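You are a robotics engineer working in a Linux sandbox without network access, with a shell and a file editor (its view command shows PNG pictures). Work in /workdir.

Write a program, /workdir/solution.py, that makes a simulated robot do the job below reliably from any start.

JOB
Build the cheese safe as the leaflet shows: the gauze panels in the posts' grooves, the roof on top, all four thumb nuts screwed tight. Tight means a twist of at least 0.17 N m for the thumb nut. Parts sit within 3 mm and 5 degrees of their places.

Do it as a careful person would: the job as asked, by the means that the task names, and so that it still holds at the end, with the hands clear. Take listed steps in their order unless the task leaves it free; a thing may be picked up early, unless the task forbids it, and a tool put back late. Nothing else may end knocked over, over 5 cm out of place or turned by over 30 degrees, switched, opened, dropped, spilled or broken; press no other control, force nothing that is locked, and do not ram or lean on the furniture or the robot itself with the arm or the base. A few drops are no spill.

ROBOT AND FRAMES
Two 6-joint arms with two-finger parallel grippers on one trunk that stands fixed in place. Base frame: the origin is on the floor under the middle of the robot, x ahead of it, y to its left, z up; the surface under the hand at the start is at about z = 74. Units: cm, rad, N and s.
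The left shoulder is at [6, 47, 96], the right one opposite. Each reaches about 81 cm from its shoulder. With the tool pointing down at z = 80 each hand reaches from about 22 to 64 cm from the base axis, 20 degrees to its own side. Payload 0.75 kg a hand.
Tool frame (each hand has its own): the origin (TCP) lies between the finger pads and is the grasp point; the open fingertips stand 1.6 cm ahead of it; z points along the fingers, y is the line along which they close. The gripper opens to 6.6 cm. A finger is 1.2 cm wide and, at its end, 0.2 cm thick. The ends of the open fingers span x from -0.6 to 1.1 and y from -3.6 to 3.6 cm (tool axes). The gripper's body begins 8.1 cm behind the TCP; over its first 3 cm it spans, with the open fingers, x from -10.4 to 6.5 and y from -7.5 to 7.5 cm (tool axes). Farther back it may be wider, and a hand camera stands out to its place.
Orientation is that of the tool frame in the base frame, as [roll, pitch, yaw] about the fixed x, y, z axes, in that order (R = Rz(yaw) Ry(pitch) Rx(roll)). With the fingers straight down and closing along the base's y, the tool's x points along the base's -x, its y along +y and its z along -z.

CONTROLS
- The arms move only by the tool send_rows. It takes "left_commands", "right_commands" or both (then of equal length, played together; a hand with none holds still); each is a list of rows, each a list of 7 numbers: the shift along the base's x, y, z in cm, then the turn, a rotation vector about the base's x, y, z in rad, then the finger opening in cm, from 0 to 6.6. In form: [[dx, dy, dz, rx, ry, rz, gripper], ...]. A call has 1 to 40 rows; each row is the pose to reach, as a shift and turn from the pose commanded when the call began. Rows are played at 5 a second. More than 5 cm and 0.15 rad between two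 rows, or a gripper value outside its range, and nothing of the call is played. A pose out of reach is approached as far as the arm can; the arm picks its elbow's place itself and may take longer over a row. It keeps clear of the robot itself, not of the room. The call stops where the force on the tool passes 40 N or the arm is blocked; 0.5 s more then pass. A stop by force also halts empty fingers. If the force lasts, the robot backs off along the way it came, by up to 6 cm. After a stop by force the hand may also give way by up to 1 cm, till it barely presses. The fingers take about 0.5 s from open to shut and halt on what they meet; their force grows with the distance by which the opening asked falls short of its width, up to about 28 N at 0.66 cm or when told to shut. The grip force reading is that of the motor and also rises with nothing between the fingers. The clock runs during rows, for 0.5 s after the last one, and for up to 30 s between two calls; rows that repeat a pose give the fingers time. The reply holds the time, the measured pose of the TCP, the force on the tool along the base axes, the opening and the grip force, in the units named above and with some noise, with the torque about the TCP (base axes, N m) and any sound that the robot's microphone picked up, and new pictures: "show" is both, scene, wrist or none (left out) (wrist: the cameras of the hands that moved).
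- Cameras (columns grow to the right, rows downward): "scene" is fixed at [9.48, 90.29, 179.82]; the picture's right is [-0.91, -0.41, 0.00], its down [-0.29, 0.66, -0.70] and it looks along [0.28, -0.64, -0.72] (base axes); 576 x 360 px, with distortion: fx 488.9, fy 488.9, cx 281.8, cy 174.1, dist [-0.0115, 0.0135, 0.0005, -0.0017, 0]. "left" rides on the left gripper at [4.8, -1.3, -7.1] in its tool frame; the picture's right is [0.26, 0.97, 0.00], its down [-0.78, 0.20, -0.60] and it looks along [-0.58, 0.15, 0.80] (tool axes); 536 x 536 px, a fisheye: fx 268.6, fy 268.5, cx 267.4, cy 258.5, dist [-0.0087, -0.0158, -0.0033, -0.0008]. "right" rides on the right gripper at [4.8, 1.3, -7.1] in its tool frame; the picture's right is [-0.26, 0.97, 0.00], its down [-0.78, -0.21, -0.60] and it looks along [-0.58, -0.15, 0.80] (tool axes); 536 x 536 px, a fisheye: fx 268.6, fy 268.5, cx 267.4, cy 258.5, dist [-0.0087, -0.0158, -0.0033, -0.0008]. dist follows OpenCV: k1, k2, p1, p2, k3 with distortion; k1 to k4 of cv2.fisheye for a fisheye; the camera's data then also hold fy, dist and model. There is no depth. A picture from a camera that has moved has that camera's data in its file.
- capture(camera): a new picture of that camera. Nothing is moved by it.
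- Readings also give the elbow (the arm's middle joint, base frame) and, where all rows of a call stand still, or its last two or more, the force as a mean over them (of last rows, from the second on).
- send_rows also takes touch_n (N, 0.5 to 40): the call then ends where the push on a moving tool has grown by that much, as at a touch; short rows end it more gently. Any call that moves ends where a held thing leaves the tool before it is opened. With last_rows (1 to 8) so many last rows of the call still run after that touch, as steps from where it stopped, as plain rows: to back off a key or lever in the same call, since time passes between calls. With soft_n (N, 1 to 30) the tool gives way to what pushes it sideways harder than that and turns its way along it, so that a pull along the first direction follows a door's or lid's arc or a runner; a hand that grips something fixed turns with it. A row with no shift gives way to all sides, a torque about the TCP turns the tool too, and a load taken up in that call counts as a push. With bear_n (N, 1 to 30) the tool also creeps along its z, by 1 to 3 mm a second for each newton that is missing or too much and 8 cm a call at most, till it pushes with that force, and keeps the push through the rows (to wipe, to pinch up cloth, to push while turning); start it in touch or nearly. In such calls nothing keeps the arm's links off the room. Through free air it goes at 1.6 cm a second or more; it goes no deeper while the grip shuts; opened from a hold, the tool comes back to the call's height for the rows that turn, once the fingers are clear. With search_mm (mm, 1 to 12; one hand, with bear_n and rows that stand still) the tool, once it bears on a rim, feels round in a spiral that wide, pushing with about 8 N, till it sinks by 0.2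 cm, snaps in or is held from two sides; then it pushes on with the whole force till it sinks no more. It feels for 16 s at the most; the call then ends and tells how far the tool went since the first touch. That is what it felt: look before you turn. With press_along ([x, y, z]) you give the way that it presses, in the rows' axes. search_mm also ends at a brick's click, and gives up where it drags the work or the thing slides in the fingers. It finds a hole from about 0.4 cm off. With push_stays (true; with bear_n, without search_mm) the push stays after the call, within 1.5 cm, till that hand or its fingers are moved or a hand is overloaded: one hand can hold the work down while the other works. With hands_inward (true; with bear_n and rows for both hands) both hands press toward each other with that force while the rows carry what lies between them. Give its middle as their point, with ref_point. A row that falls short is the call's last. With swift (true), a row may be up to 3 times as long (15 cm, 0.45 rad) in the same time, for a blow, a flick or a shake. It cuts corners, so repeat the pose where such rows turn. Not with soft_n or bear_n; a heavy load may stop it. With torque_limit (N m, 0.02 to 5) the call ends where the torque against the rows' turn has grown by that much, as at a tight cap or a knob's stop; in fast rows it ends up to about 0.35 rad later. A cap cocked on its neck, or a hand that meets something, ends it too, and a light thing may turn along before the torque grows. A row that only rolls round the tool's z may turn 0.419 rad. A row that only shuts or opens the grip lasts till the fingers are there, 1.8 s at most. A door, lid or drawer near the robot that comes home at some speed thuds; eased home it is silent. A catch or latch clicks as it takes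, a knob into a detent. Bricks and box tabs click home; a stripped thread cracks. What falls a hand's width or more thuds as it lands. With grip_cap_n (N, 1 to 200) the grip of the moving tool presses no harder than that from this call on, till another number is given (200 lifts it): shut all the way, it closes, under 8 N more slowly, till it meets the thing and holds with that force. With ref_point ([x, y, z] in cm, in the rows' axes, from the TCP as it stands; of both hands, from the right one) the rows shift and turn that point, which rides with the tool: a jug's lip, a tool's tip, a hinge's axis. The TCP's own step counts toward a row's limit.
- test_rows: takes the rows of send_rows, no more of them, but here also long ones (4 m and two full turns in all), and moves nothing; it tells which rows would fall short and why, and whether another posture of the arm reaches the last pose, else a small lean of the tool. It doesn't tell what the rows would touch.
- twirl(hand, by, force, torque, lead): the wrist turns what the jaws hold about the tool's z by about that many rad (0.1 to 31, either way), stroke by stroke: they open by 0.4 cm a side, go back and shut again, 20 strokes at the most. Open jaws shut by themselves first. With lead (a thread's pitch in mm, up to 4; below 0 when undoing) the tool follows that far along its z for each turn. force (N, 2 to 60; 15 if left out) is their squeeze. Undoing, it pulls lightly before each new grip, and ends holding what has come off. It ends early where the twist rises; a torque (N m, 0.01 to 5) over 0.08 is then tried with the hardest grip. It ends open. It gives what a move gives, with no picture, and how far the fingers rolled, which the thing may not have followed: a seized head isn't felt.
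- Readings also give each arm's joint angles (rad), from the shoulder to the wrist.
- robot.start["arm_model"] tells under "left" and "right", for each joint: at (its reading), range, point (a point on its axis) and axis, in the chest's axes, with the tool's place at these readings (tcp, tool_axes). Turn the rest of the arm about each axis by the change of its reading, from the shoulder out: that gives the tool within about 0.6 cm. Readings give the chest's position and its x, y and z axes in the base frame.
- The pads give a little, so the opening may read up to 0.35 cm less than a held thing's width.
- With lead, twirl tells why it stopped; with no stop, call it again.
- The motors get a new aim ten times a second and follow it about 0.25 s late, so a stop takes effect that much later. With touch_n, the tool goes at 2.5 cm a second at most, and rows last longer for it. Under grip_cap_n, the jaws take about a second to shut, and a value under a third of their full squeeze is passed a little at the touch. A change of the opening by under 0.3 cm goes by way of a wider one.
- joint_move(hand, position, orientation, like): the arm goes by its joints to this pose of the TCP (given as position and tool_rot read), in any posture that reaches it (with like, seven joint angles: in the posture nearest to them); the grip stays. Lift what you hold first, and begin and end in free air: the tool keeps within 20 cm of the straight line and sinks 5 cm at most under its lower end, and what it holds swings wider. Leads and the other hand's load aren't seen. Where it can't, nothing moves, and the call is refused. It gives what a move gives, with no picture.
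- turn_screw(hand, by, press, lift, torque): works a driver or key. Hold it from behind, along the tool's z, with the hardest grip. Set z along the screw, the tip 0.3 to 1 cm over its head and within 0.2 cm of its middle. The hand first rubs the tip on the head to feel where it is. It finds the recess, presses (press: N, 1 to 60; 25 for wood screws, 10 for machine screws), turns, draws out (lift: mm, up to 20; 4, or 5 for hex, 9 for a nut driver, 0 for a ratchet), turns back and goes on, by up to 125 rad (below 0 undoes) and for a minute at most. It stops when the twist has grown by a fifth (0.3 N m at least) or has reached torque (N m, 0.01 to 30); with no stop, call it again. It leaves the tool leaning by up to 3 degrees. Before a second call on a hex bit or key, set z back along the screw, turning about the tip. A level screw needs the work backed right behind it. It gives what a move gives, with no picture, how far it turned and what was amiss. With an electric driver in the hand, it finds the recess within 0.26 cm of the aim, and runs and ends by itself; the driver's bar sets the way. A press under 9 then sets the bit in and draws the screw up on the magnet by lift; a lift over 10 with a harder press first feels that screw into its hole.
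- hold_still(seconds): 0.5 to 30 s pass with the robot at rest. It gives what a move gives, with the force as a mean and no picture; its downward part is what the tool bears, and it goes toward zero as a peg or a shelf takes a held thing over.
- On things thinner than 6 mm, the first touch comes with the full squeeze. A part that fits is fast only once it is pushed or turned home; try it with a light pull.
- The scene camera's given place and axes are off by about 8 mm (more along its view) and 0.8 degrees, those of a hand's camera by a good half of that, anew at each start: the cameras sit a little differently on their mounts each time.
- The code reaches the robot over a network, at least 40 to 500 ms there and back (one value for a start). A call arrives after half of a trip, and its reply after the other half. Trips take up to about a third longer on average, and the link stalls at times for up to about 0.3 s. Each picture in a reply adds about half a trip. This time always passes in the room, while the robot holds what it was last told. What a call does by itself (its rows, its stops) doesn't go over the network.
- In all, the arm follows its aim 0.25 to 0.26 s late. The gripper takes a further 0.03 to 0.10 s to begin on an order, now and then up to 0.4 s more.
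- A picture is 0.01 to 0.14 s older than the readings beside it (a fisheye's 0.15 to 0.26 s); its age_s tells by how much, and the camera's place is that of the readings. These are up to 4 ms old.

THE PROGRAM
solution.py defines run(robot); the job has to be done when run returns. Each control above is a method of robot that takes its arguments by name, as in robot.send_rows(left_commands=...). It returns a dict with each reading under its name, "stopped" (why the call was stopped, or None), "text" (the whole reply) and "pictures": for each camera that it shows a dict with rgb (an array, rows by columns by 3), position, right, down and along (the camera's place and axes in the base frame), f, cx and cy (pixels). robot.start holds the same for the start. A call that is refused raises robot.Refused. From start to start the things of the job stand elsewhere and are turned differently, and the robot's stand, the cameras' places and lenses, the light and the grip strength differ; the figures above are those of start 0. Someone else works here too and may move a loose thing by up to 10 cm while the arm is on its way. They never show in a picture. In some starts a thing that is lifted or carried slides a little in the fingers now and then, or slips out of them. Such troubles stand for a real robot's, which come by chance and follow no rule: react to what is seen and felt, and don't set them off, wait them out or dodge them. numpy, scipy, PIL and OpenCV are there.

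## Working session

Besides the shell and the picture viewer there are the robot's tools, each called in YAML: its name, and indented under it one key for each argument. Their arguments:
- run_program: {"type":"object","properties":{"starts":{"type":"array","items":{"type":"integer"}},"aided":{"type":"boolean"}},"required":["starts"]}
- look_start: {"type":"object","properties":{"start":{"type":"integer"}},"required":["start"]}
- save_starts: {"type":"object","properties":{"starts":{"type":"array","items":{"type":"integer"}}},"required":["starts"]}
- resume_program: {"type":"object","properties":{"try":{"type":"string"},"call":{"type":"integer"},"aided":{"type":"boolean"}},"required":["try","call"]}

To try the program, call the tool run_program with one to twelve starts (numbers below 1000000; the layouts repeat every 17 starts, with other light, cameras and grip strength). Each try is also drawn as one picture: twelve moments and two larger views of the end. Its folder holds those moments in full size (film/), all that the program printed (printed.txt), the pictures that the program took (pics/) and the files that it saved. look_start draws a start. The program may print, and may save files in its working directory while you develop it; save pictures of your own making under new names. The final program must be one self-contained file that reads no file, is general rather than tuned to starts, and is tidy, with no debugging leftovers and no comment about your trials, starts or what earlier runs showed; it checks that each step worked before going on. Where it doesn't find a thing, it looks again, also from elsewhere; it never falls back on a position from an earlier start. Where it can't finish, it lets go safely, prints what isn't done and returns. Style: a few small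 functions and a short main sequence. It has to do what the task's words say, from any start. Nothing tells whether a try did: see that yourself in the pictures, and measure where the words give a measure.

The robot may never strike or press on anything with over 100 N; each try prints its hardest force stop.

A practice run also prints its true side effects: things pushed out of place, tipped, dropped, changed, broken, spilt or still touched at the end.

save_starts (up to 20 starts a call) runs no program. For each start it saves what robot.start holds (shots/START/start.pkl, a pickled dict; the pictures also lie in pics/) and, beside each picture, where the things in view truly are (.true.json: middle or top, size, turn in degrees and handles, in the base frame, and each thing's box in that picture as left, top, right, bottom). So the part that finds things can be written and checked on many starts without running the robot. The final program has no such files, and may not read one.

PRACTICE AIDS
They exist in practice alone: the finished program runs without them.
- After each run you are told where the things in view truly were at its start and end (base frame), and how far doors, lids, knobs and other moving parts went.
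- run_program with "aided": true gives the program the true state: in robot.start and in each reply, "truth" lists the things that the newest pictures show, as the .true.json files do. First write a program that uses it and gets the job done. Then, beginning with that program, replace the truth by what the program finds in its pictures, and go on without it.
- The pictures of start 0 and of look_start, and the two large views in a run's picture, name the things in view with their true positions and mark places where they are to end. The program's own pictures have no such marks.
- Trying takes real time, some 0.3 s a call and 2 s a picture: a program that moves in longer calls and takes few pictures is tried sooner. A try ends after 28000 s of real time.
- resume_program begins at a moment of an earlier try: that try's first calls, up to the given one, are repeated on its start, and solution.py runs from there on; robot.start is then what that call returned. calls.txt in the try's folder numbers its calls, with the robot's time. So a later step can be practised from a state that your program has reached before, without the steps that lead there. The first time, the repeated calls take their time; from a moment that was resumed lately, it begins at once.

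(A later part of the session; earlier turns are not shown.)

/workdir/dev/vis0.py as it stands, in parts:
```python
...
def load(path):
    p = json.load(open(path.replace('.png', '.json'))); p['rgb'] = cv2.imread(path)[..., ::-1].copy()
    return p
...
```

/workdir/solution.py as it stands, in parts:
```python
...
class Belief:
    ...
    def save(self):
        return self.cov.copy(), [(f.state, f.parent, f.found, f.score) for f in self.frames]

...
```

View /workdir/sheet042_0.png

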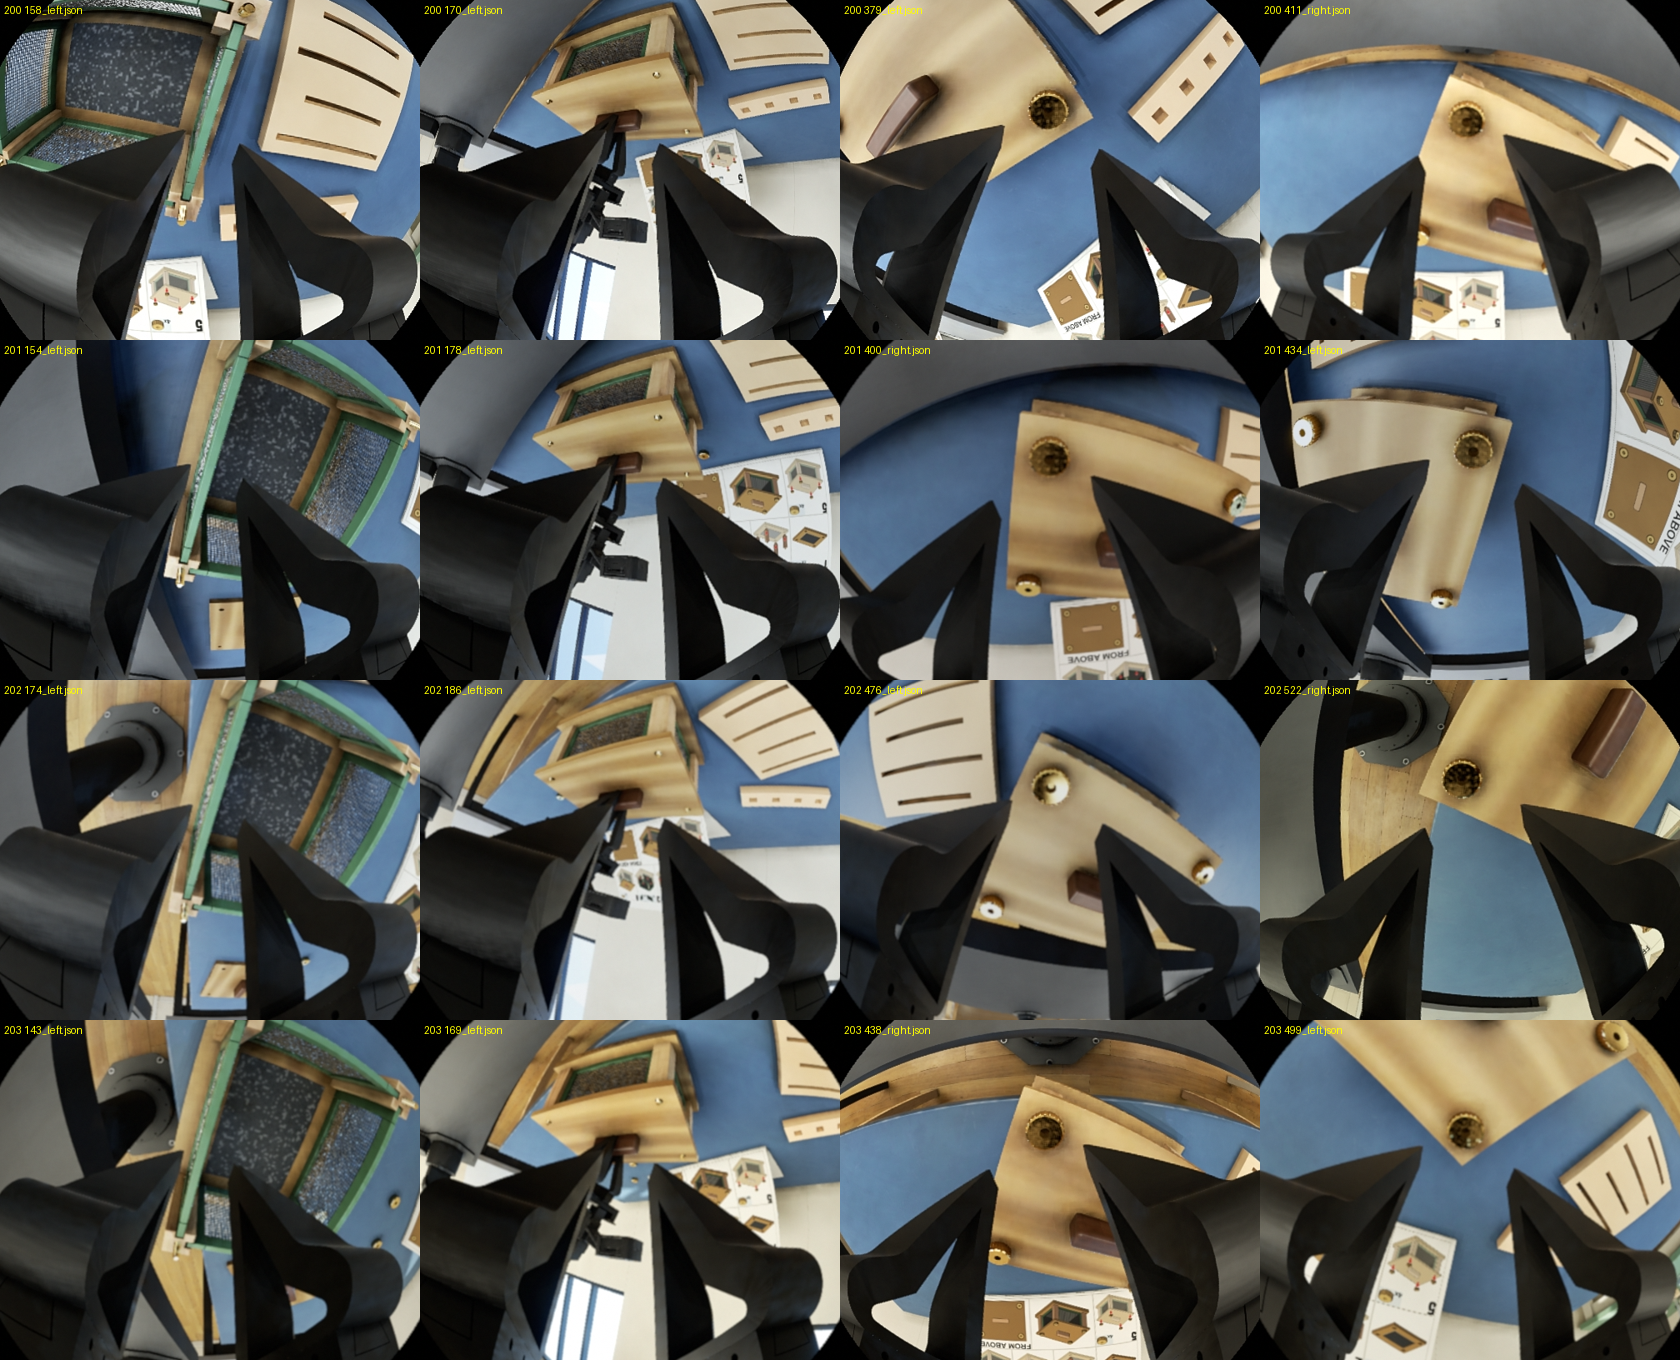

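View /workdir/sheet042_1.png

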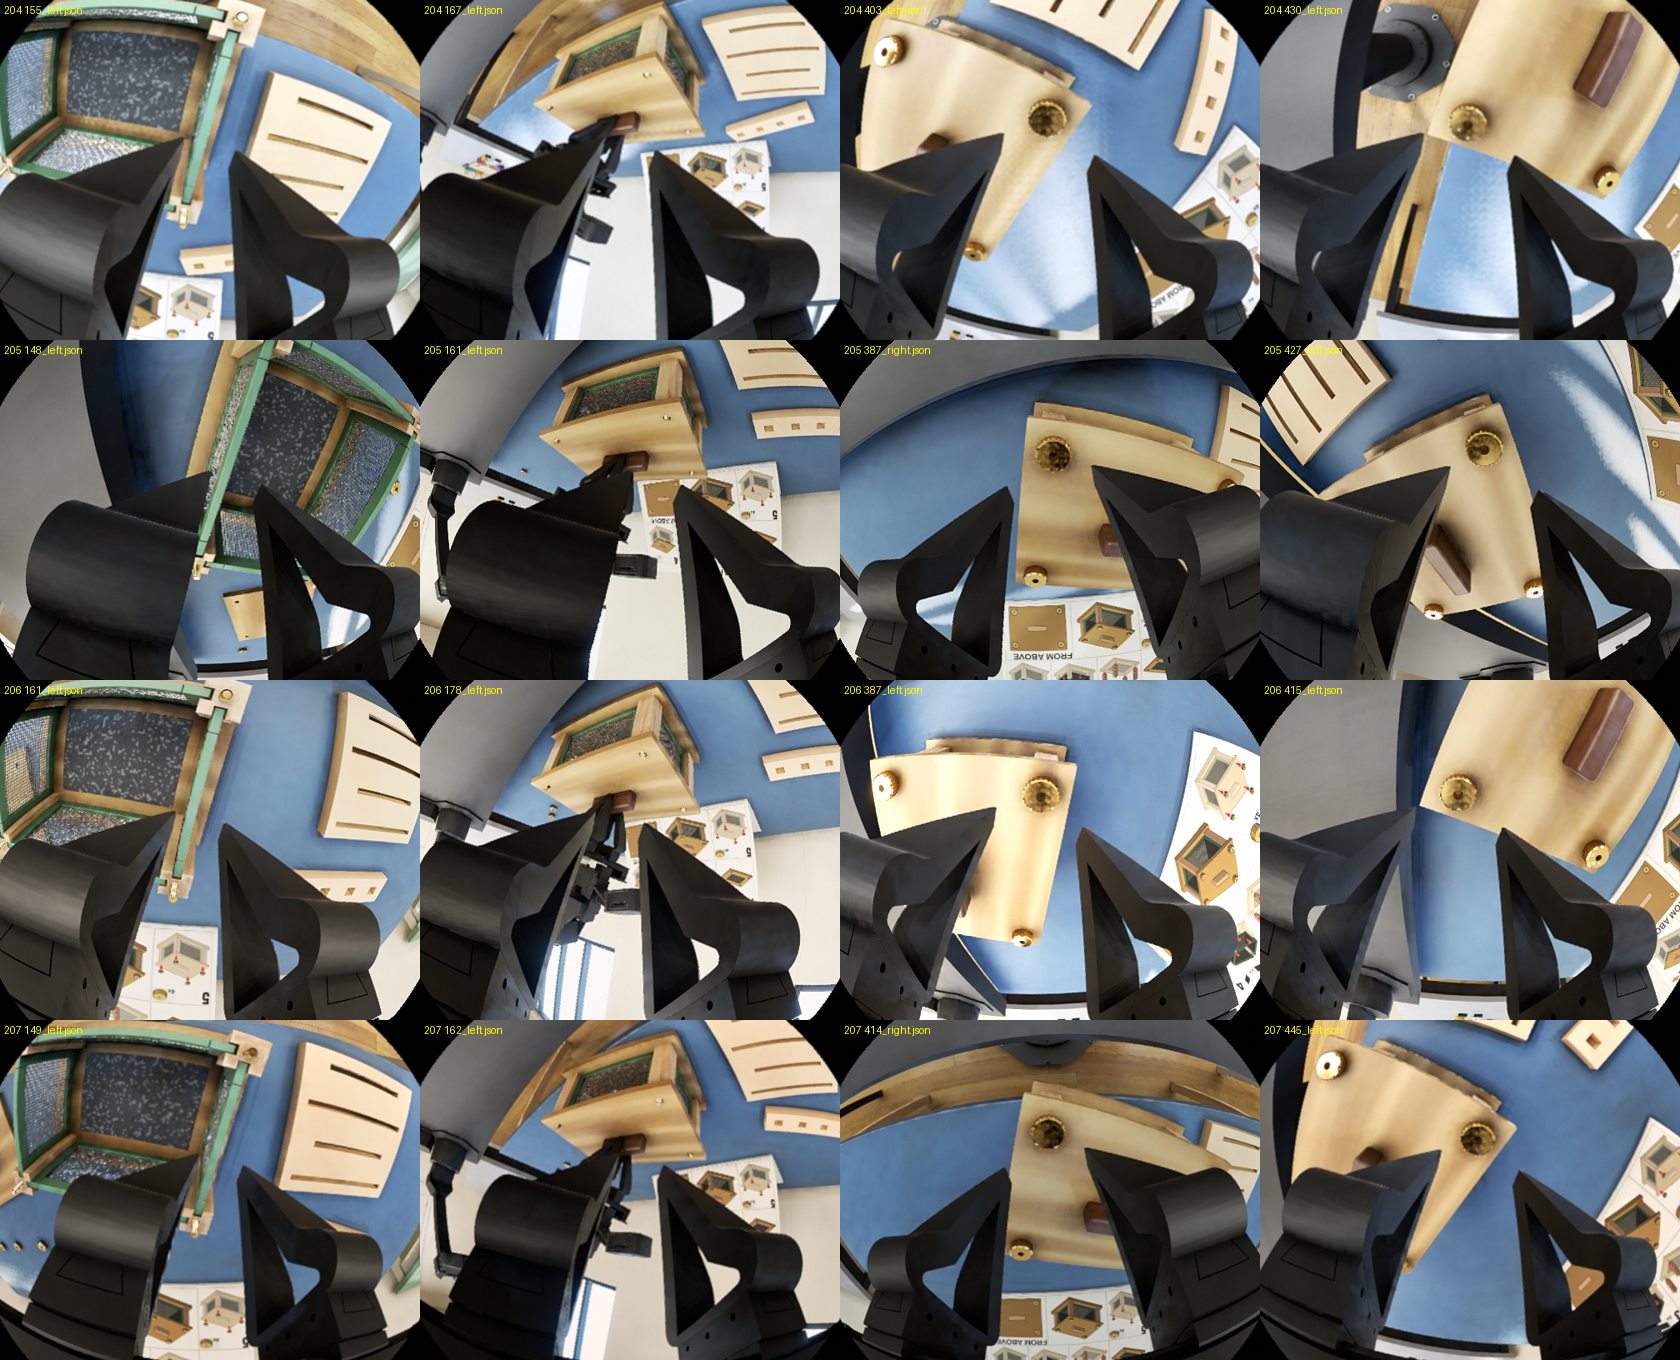

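View /workdir/sheet042_2.png

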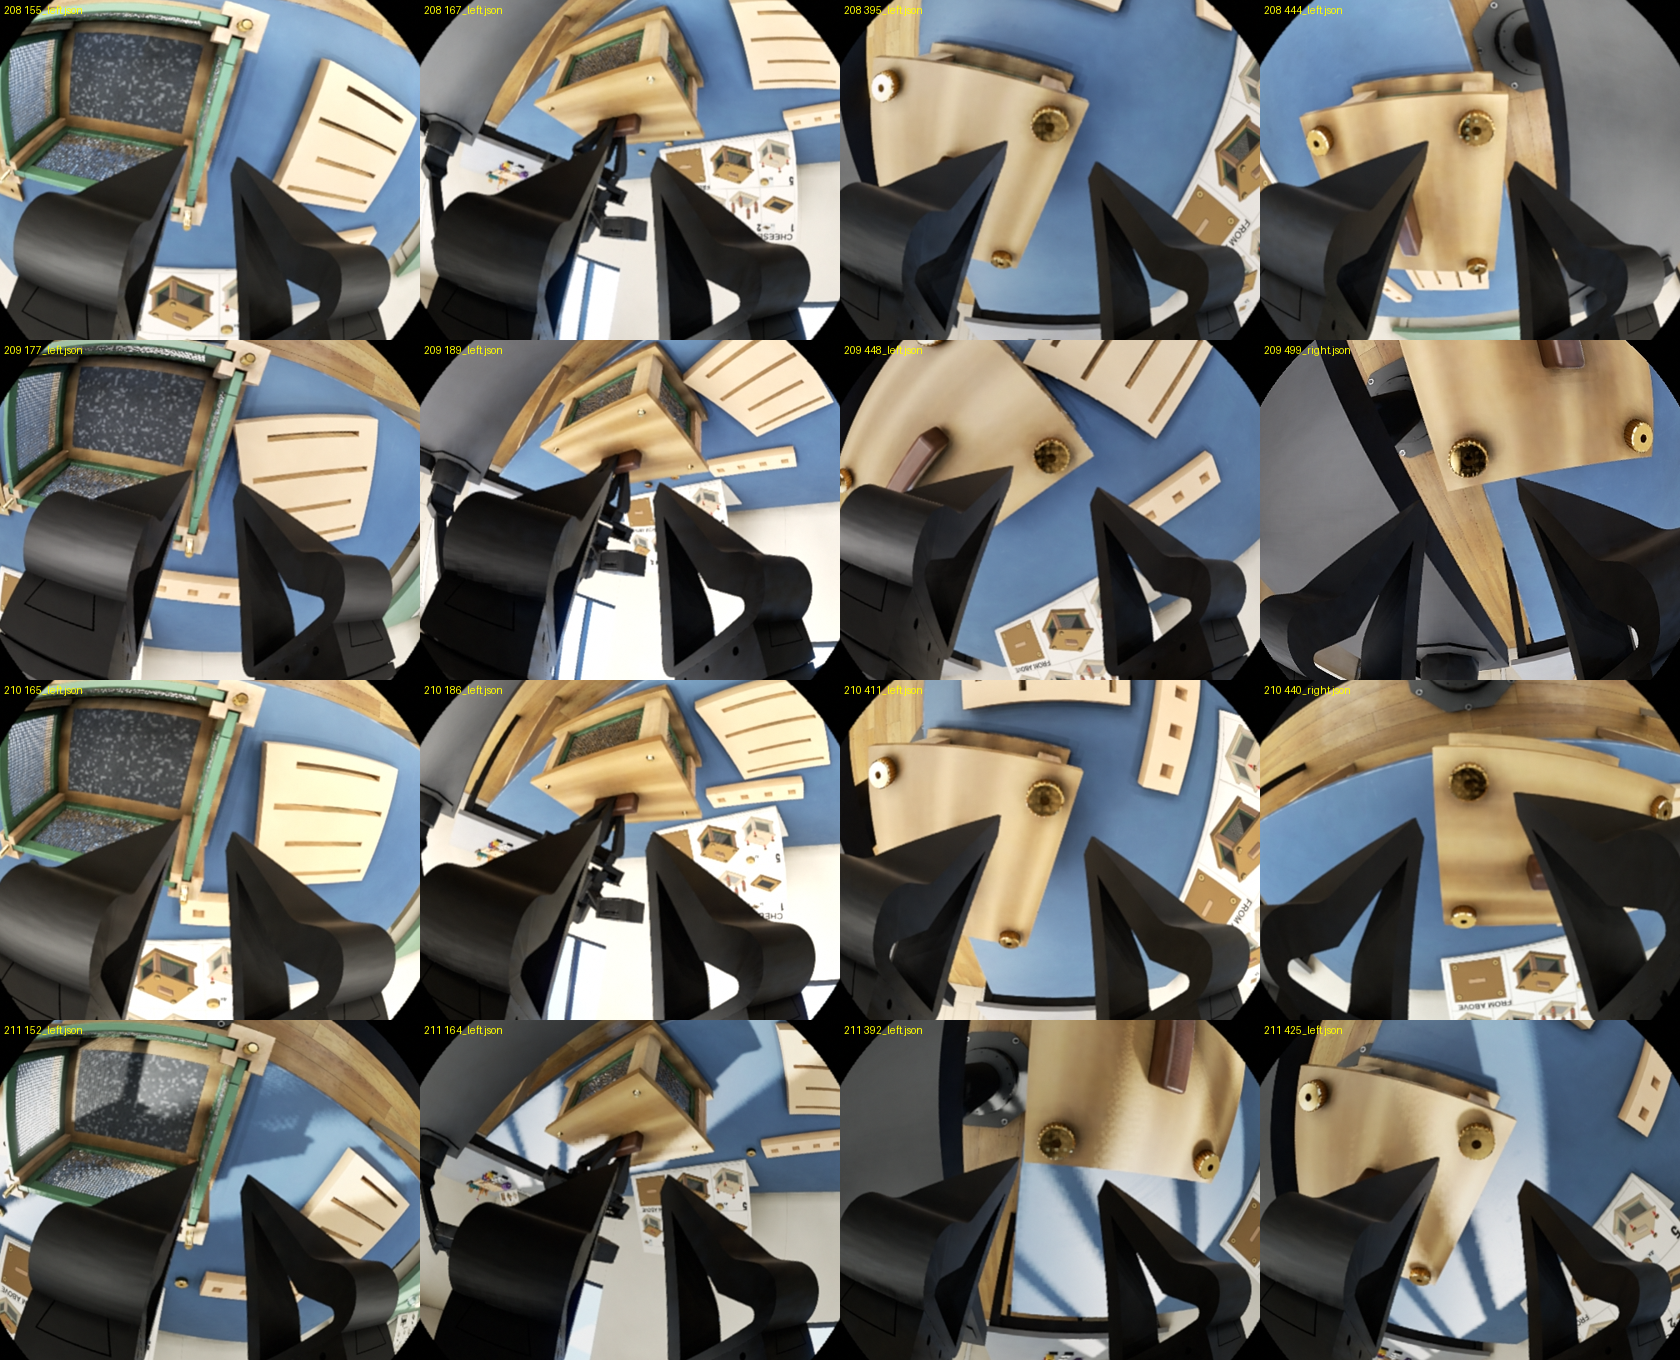

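```bash
cd /workdir; cat > dev/meas042.py <<'E'
import numpy as np,json,glob,os
D={200:("31.3 7.0 72","p34.9 -3.1 81.0 69;p40.1 13.1 81.0 159;p22.6 0.8 81.0 -21;p27.8 17.1 81.1 -111;g28.8 -1.2 80.8 -17;r31.4 6.9 87.7 -108"),
201:("32.3 6.7 71","p41.2 12.5 81 159;p29.0 16.8 81.1 -109;p23.4 0.8 81 -22;p35.6 -3.5 81 69;g29.5 -1.4 80.8 -19;g35.1 14.7 80.8 -20;g26.1 8.8 80.8 -109;r32.2 6.7 87.7 -109"),
202:("39.3 7.3 80","p47.2 14.5 81 167;p44.1 -2.2 81.1 77;p31.4 0.2 81.1 -12;g37.8 -1.0 80.9 -10;g45.7 6.1 80.9 -100;r39.3 7.2 87.7 80;n34.3 16.8 87.4 80"),
203:("34.2 5.3 -112","p37.0 -5.0 81 66;p43.5 10.7 81 155;p25.0 -0.1 81 -25;g31.0 -2.6 80.8 158;r34.2 5.3 87.7 -112;n31.4 15.6 87.4 -112"),
204:("37.0 13.9 87","p43 5 81 84;p30 5.8 81 -6;g36.5 5.4 80.8 -3;g43.5 13.5 80.8 -93;r36.9 13.9 87.7 -94;n43.9 22.0 87.4 87"),
205:("33.3 6.1 -109","p42.3 11.9 81.1 159;p30 16.2 81.1 -112;p24.4 0.2 81 -22;p36.6 -4.1 81.1 68;g30.5 -2 80.8 161;g36.2 14.1 80.9 -19;g27.2 8.2 80.9 -109;r33.3 6.2 87.7 -109"),
206:("31.7 7.4 -105","p35.8 -2.5 81 72;p27.6 17.2 81.1 -108;p23.3 0.9 81 -18;g29.6 -0.8 80.8 165;g25.5 9 80.8 -105;r31.7 7.4 87.7 -105;n40.2 13.9 87.4 -105"),
207:("33.8 6.3 74","p42.3 12.7 81 162;p29.8 16.2 81.1 -106;p25.3 -0.2 81 -18;p37.8 -3.7 81.1 72;g31.6 -1.9 80.8 -15;g27.6 8 80.8 -105;r33.7 6.2 87.7 -106"),
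208:("34.2 7.0 75","p38.2 -2.8 81 72;p25.7 0.5 81 -16;g31.9 -1.1 80.8 -15;r34.1 7 87.7 -105;n30.1 16.9 87.4 75;n42.7 13.5 87.4 75"),
209:("33.6 4.5 -96","p39 -4.6 81.1 84;p26.2 -3.2 81.1 -8;p28.1 13.6 81.1 -97;g32.6 -3.9 80.9 -6;g40 3.8 80.8 -96;r33.6 4.5 87.7 84;n41 12.2 87.4 84"),
210:("38.4 5.5 79","p43.1 -4.2 81.1 77;p30.3 -1.6 81.1 -14;p46.4 12.5 81 166;p33.6 15.1 81.1 -104;g36.8 -2.9 80.9 -11;g44.7 4.2 80.8 -101;g32 6.8 80.8 -101;r38.3 5.5 87.7 -101"),
211:("34.2 15.6 93","p41.2 7.4 81 90;p28.2 6.7 81 2;p40.2 24.4 81 -180;p27.3 23.7 81 -87;g34.7 7.1 80.8 -176;g40.7 15.9 80.8 94;g33.7 24.1 80.8 -176;g27.7 15.2 80.8 93;r34.1 15.6 87.7 -86")}
for s,(b,ps) in D.items():
    x,y,a=map(float,b.split());E=[]
    for p in ps.split(';'):
        u,v,z,t=map(float,p[1:].split());q=complex(u-x,v-y)*np.exp(-1j*np.radians(a));q=complex(abs(q.real),abs(q.imag))
        E.append((min(abs(q-c) for c in dict(p=[8.5+6.5j],n=[8.5+6.5j],g=[8.5,6.5j],r=[0])[p[0]]),abs((t-a+45)%90-45)))
    fs=sorted(f for f in glob.glob(f'runs/042_start{s}/pics/*.json') if 'scene' not in f)
    hi=[os.path.basename(f)[:5] for f in fs[8:] if json.load(open(f))['position'][2]>106.3 and json.load(open(f))['along'][2]<-0.4]
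    print(s,'worst %.1f mm %d deg'%(10*max(e[0] for e in E),max(e[1] for e in E)),hi)
E
python dev/meas042.py
cat > dev/nutsheet.py <<'E'
import json,glob,os,sys
from PIL import Image,ImageDraw
for s in range(200,212):
    fs=sorted(f for f in glob.glob(f'runs/042_start{s}/pics/*.json') if 'scene' not in f)
    J=[json.load(open(f)) for f in fs]
    k=max(i for i,(f,j) in enumerate(zip(fs,J)) if 'left' in f and j['along'][2]>-0.4 and j['position'][2]>100)
    print(s,' '.join('%s%s:%d'%(os.path.basename(f)[:3],os.path.basename(f)[4],j['position'][2]) for f,j in list(zip(fs,J))[k+2:] if j['position'][2]>103 or j['position'][2]<92))
E
python dev/nutsheet.py
```

```text
200 worst 1.7 mm 3 deg ['020_l', '039_l']
201 worst 1.2 mm 3 deg ['041_r', '158_r', '164_r', '167_r']
202 worst 1.4 mm 3 deg ['032_l', '336_r', '338_r', '339_r']
203 worst 1.0 mm 3 deg ['031_l', '242_r']
204 worst 1.0 mm 3 deg ['031_l']
205 worst 1.5 mm 3 deg ['016_l', '017_l', '021_l', '037_r']
206 worst 1.1 mm 3 deg ['031_l']
207 worst 1.5 mm 2 deg []
208 worst 1.5 mm 3 deg ['026_r']
209 worst 1.8 mm 2 deg ['026_r', '039_l', '270_l', '272_l', '273_l', '278_l', '284_l', '289_l', '291_l', '296_l']
210 worst 1.3 mm 3 deg ['029_l', '040_l', '195_r']
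211 worst 1.0 mm 3 deg ['040_l', '271_r', '273_r', '274_r']
200 175r:88 197r:88 219r:86 252r:86
201 182r:84 213r:87 237l:84 268r:86
202 190r:88 212r:88 222r:103 237r:86 269r:86 336r:108 338r:108 339r:108
203 173r:83 179r:91 204r:85 238r:86 242r:108 243r:88 265r:83 270r:90
204 172r:83 178r:90 206r:84 239r:84 271r:84
205 165r:88 188r:84 221r:86 254r:86
206 182r:88 204r:88 229r:86 262r:86
207 166r:86 232r:87 256r:86 288r:86
208 172r:85 203r:83 208r:91 236r:85 269r:86
209 193r:83 199r:90 224r:85 255r:88 270l:109 272l:109 273l:109 278l:109 284l:109 289l:109 291l:109 296l:109 320r:87
210 191r:88 195r:110 196r:83 202r:91 215r:103 227r:88 237r:103 249r:84 255r:106 284r:84 289r:106
211 168r:85 202r:85 234l:86 266r:84 271r:108 273r:108 274r:108 275r:84
```

```bash
cd /workdir; cmp solution.py old/sol_042.py && cmp solution.py runs/042_start211/solution.py && echo same; cat > dev/ev042.py <<'E'
import glob,os
from PIL import Image,ImageDraw
def sheet(name,rows,n=7):
    S=Image.new('RGB',(n*270,len(rows)*230))
    for r,(s,a,b) in enumerate(rows):
        fs=[f for f in sorted(glob.glob(f'runs/042_start{s}/pics/*.png')) if a<=int(os.path.basename(f)[:3])<=b]
        print(s,[os.path.basename(f)[:5] for f in fs])
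        for c,f in enumerate(fs[:n]):
            im=Image.open(f).convert('RGB').crop((16,20,520,448)).resize((270,230))
            ImageDraw.Draw(im).text((4,4),f'{s} '+os.path.basename(f),fill='yellow')
            S.paste(im,(c*270,r*230))
    S.save(name)
sheet('ev042_a.png',[(201,156,172),(202,325,352),(203,236,256),(210,189,206),(211,264,290)])
sheet('ev042_b.png',[(209,253,272),(209,273,299),(209,300,325),(210,225,260),(210,282,300)])
E
python dev/ev042.py
```

```text
same
201 ['156_r', '158_r', '159_r', '163_r', '164_r', '167_r', '168_r', '172_r']
202 ['336_r', '338_r', '339_r', '340_r', '341_r', '350_r', '351_r']
203 ['238_r', '242_r', '243_r', '247_r', '250_r', '253_r', '254_r']
210 ['191_r', '195_r', '196_r', '201_r', '202_r', '204_r', '205_r']
211 ['264_l', '266_r', '270_r', '271_r', '273_r', '274_r', '275_r', '280_r', '281_r', '283_r', '285_l', '289_l']
209 ['254_r', '255_r', '259_r', '260_r', '262_r', '265_l', '269_l', '270_l', '272_l']
209 ['273_l', '274_l', '278_l', '279_l', '284_l', '285_l', '289_l', '290_l', '291_l', '292_l', '296_l', '297_l']
209 ['302_l', '304_l', '307_l', '308_l', '318_l', '320_r', '324_r']
210 ['226_r', '227_r', '231_r', '234_r', '237_r', '238_r', '248_r', '249_r', '254_r', '255_r', '256_r', '257_r', '259_r']
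210 ['282_l', '284_r', '288_r', '289_r', '291_r', '292_r', '294_r', '296_l', '300_l']
```

View /workdir/ev042_a.png

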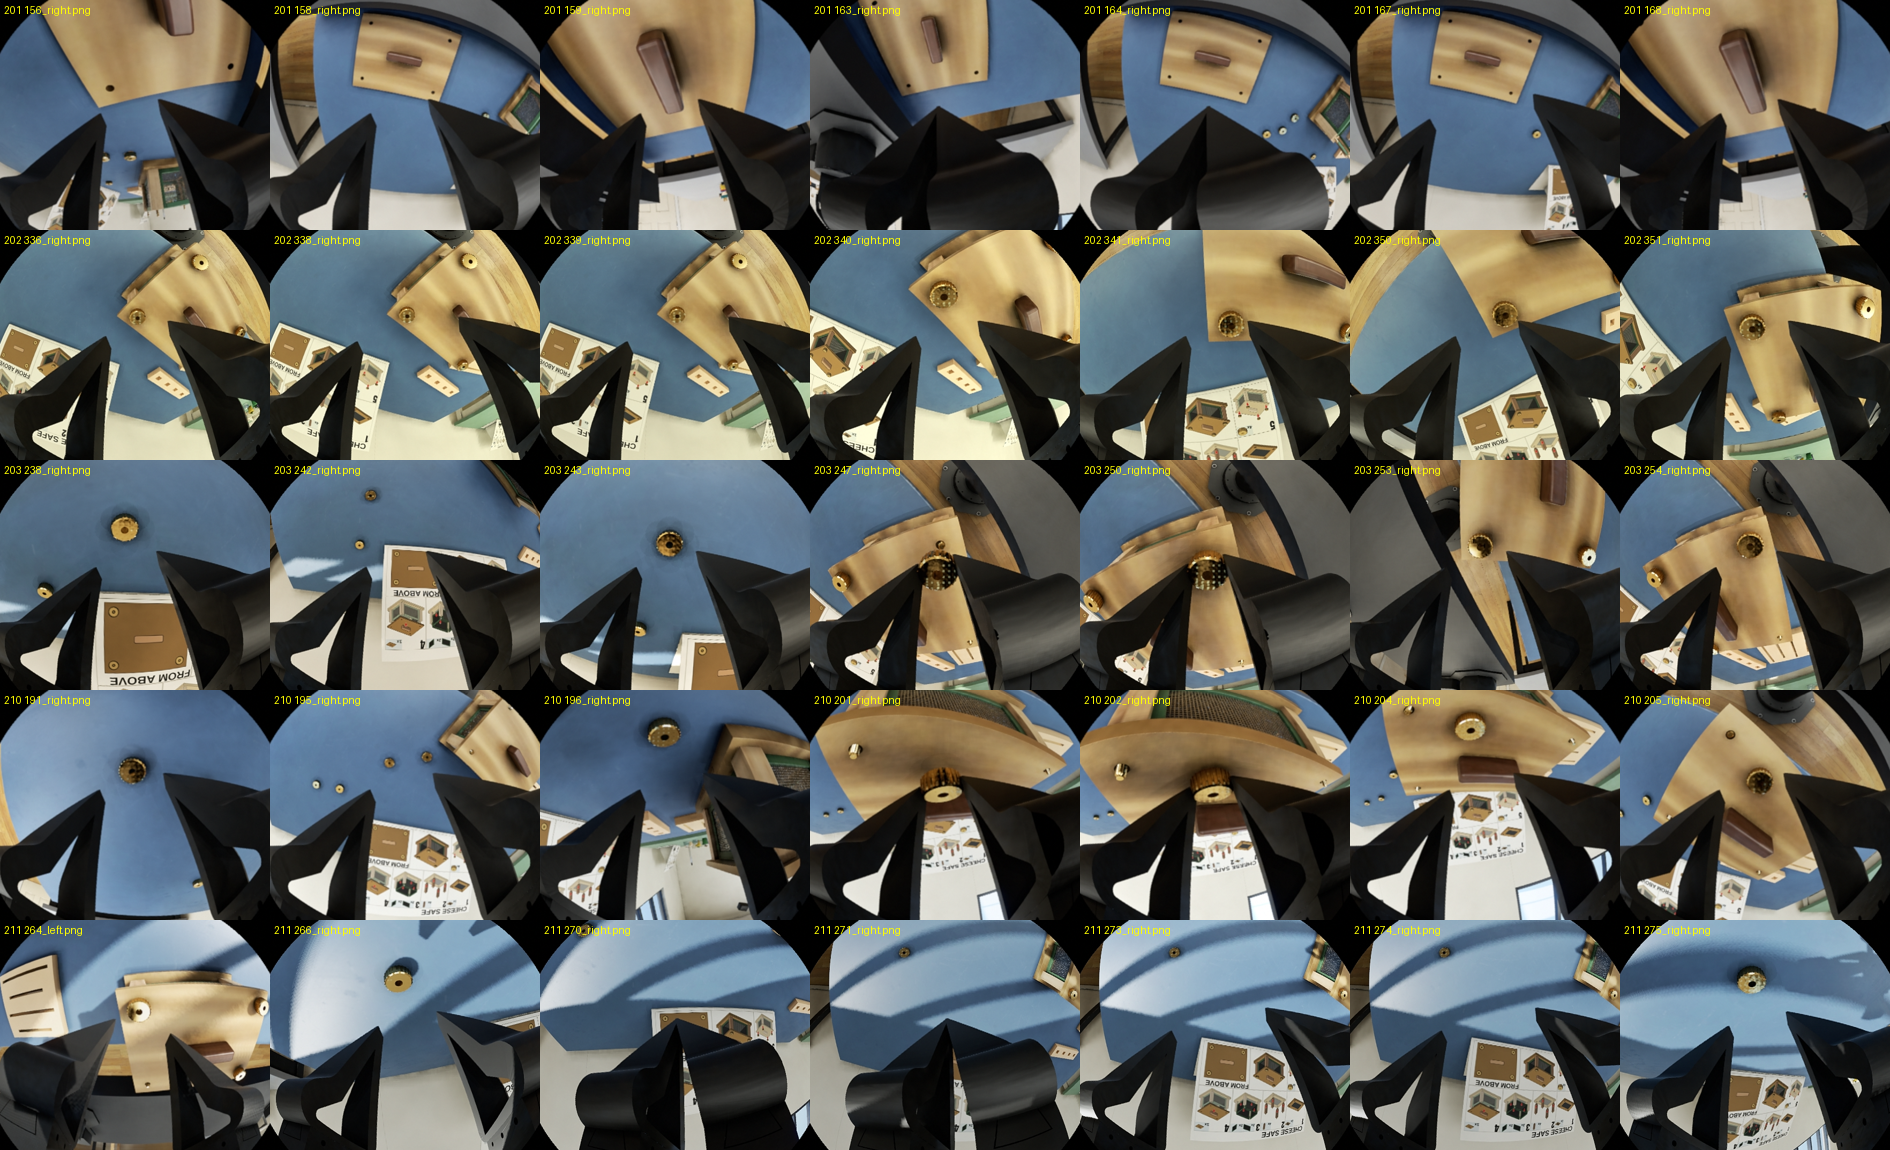

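View /workdir/ev042_b.png

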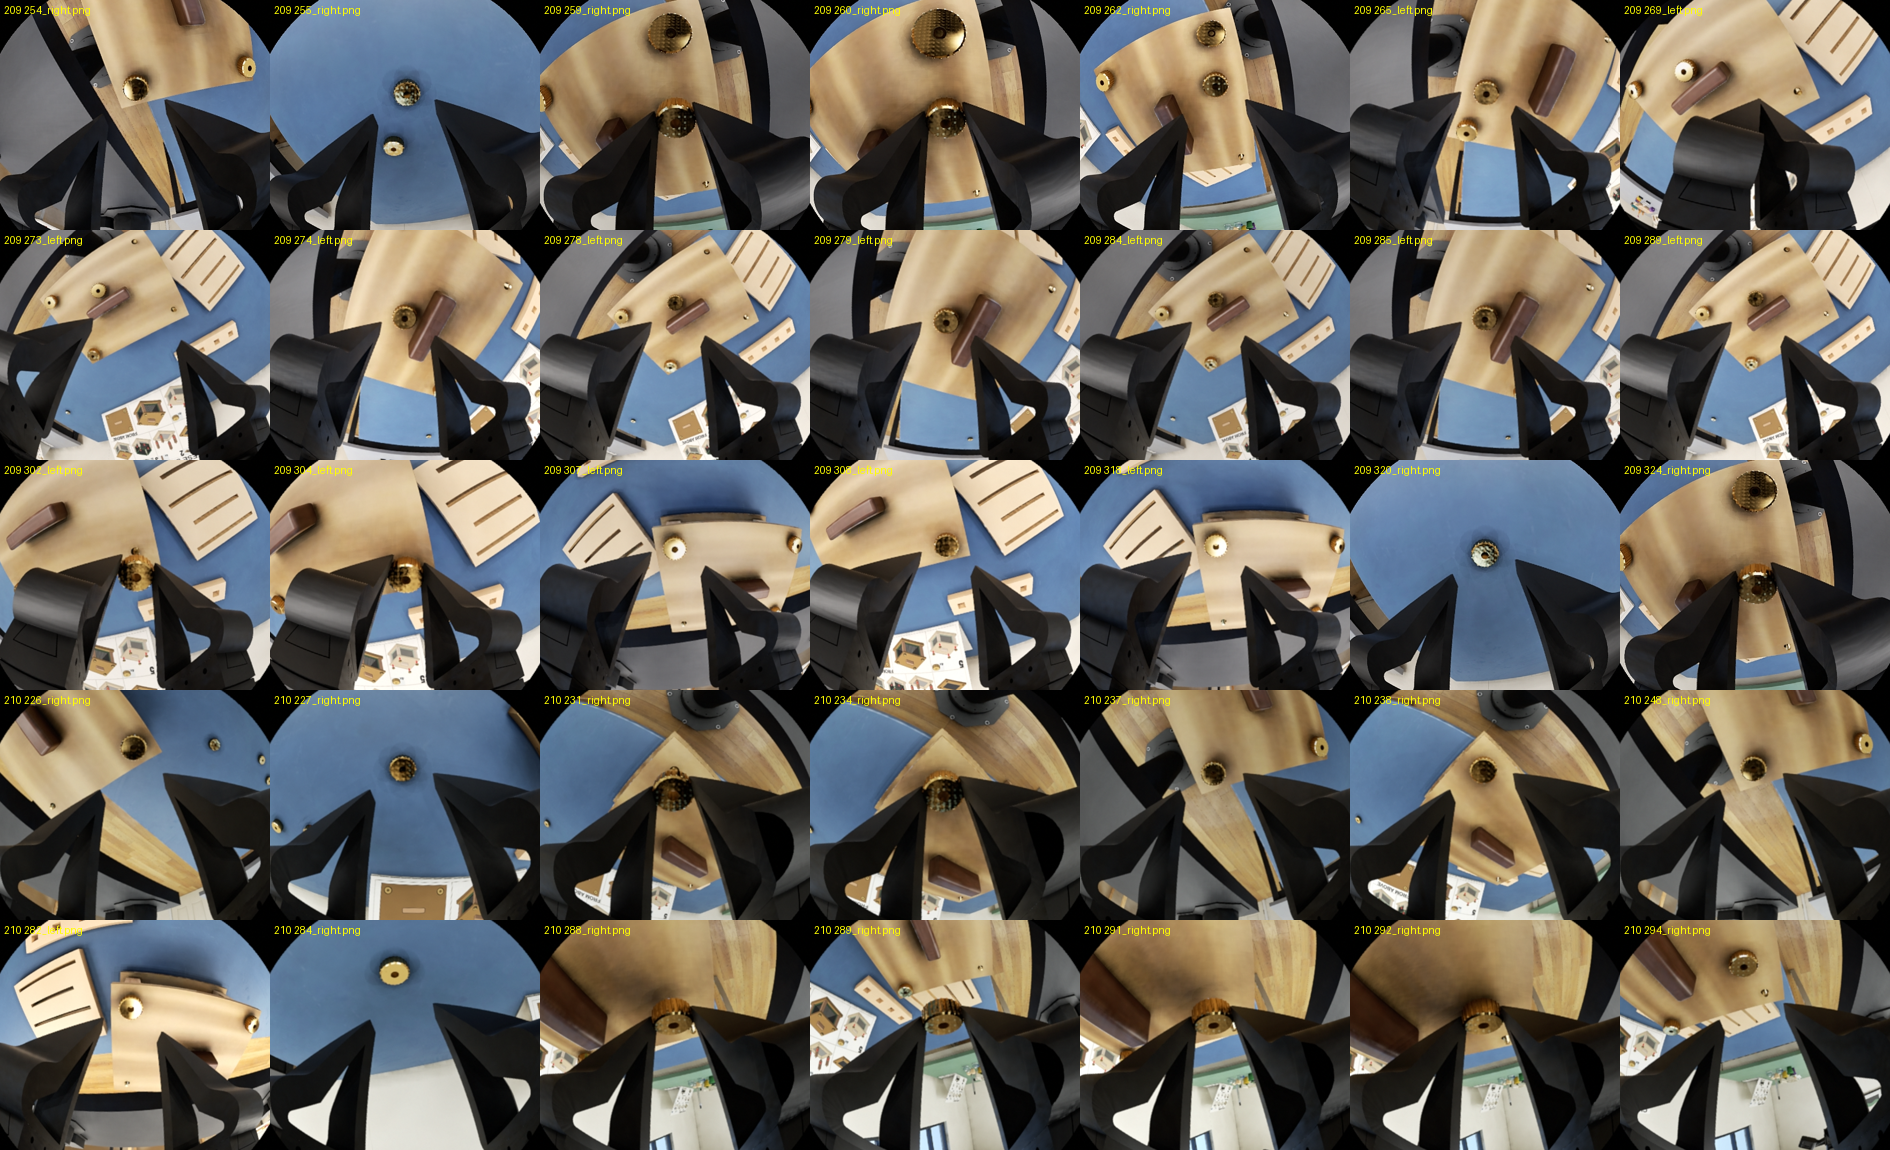

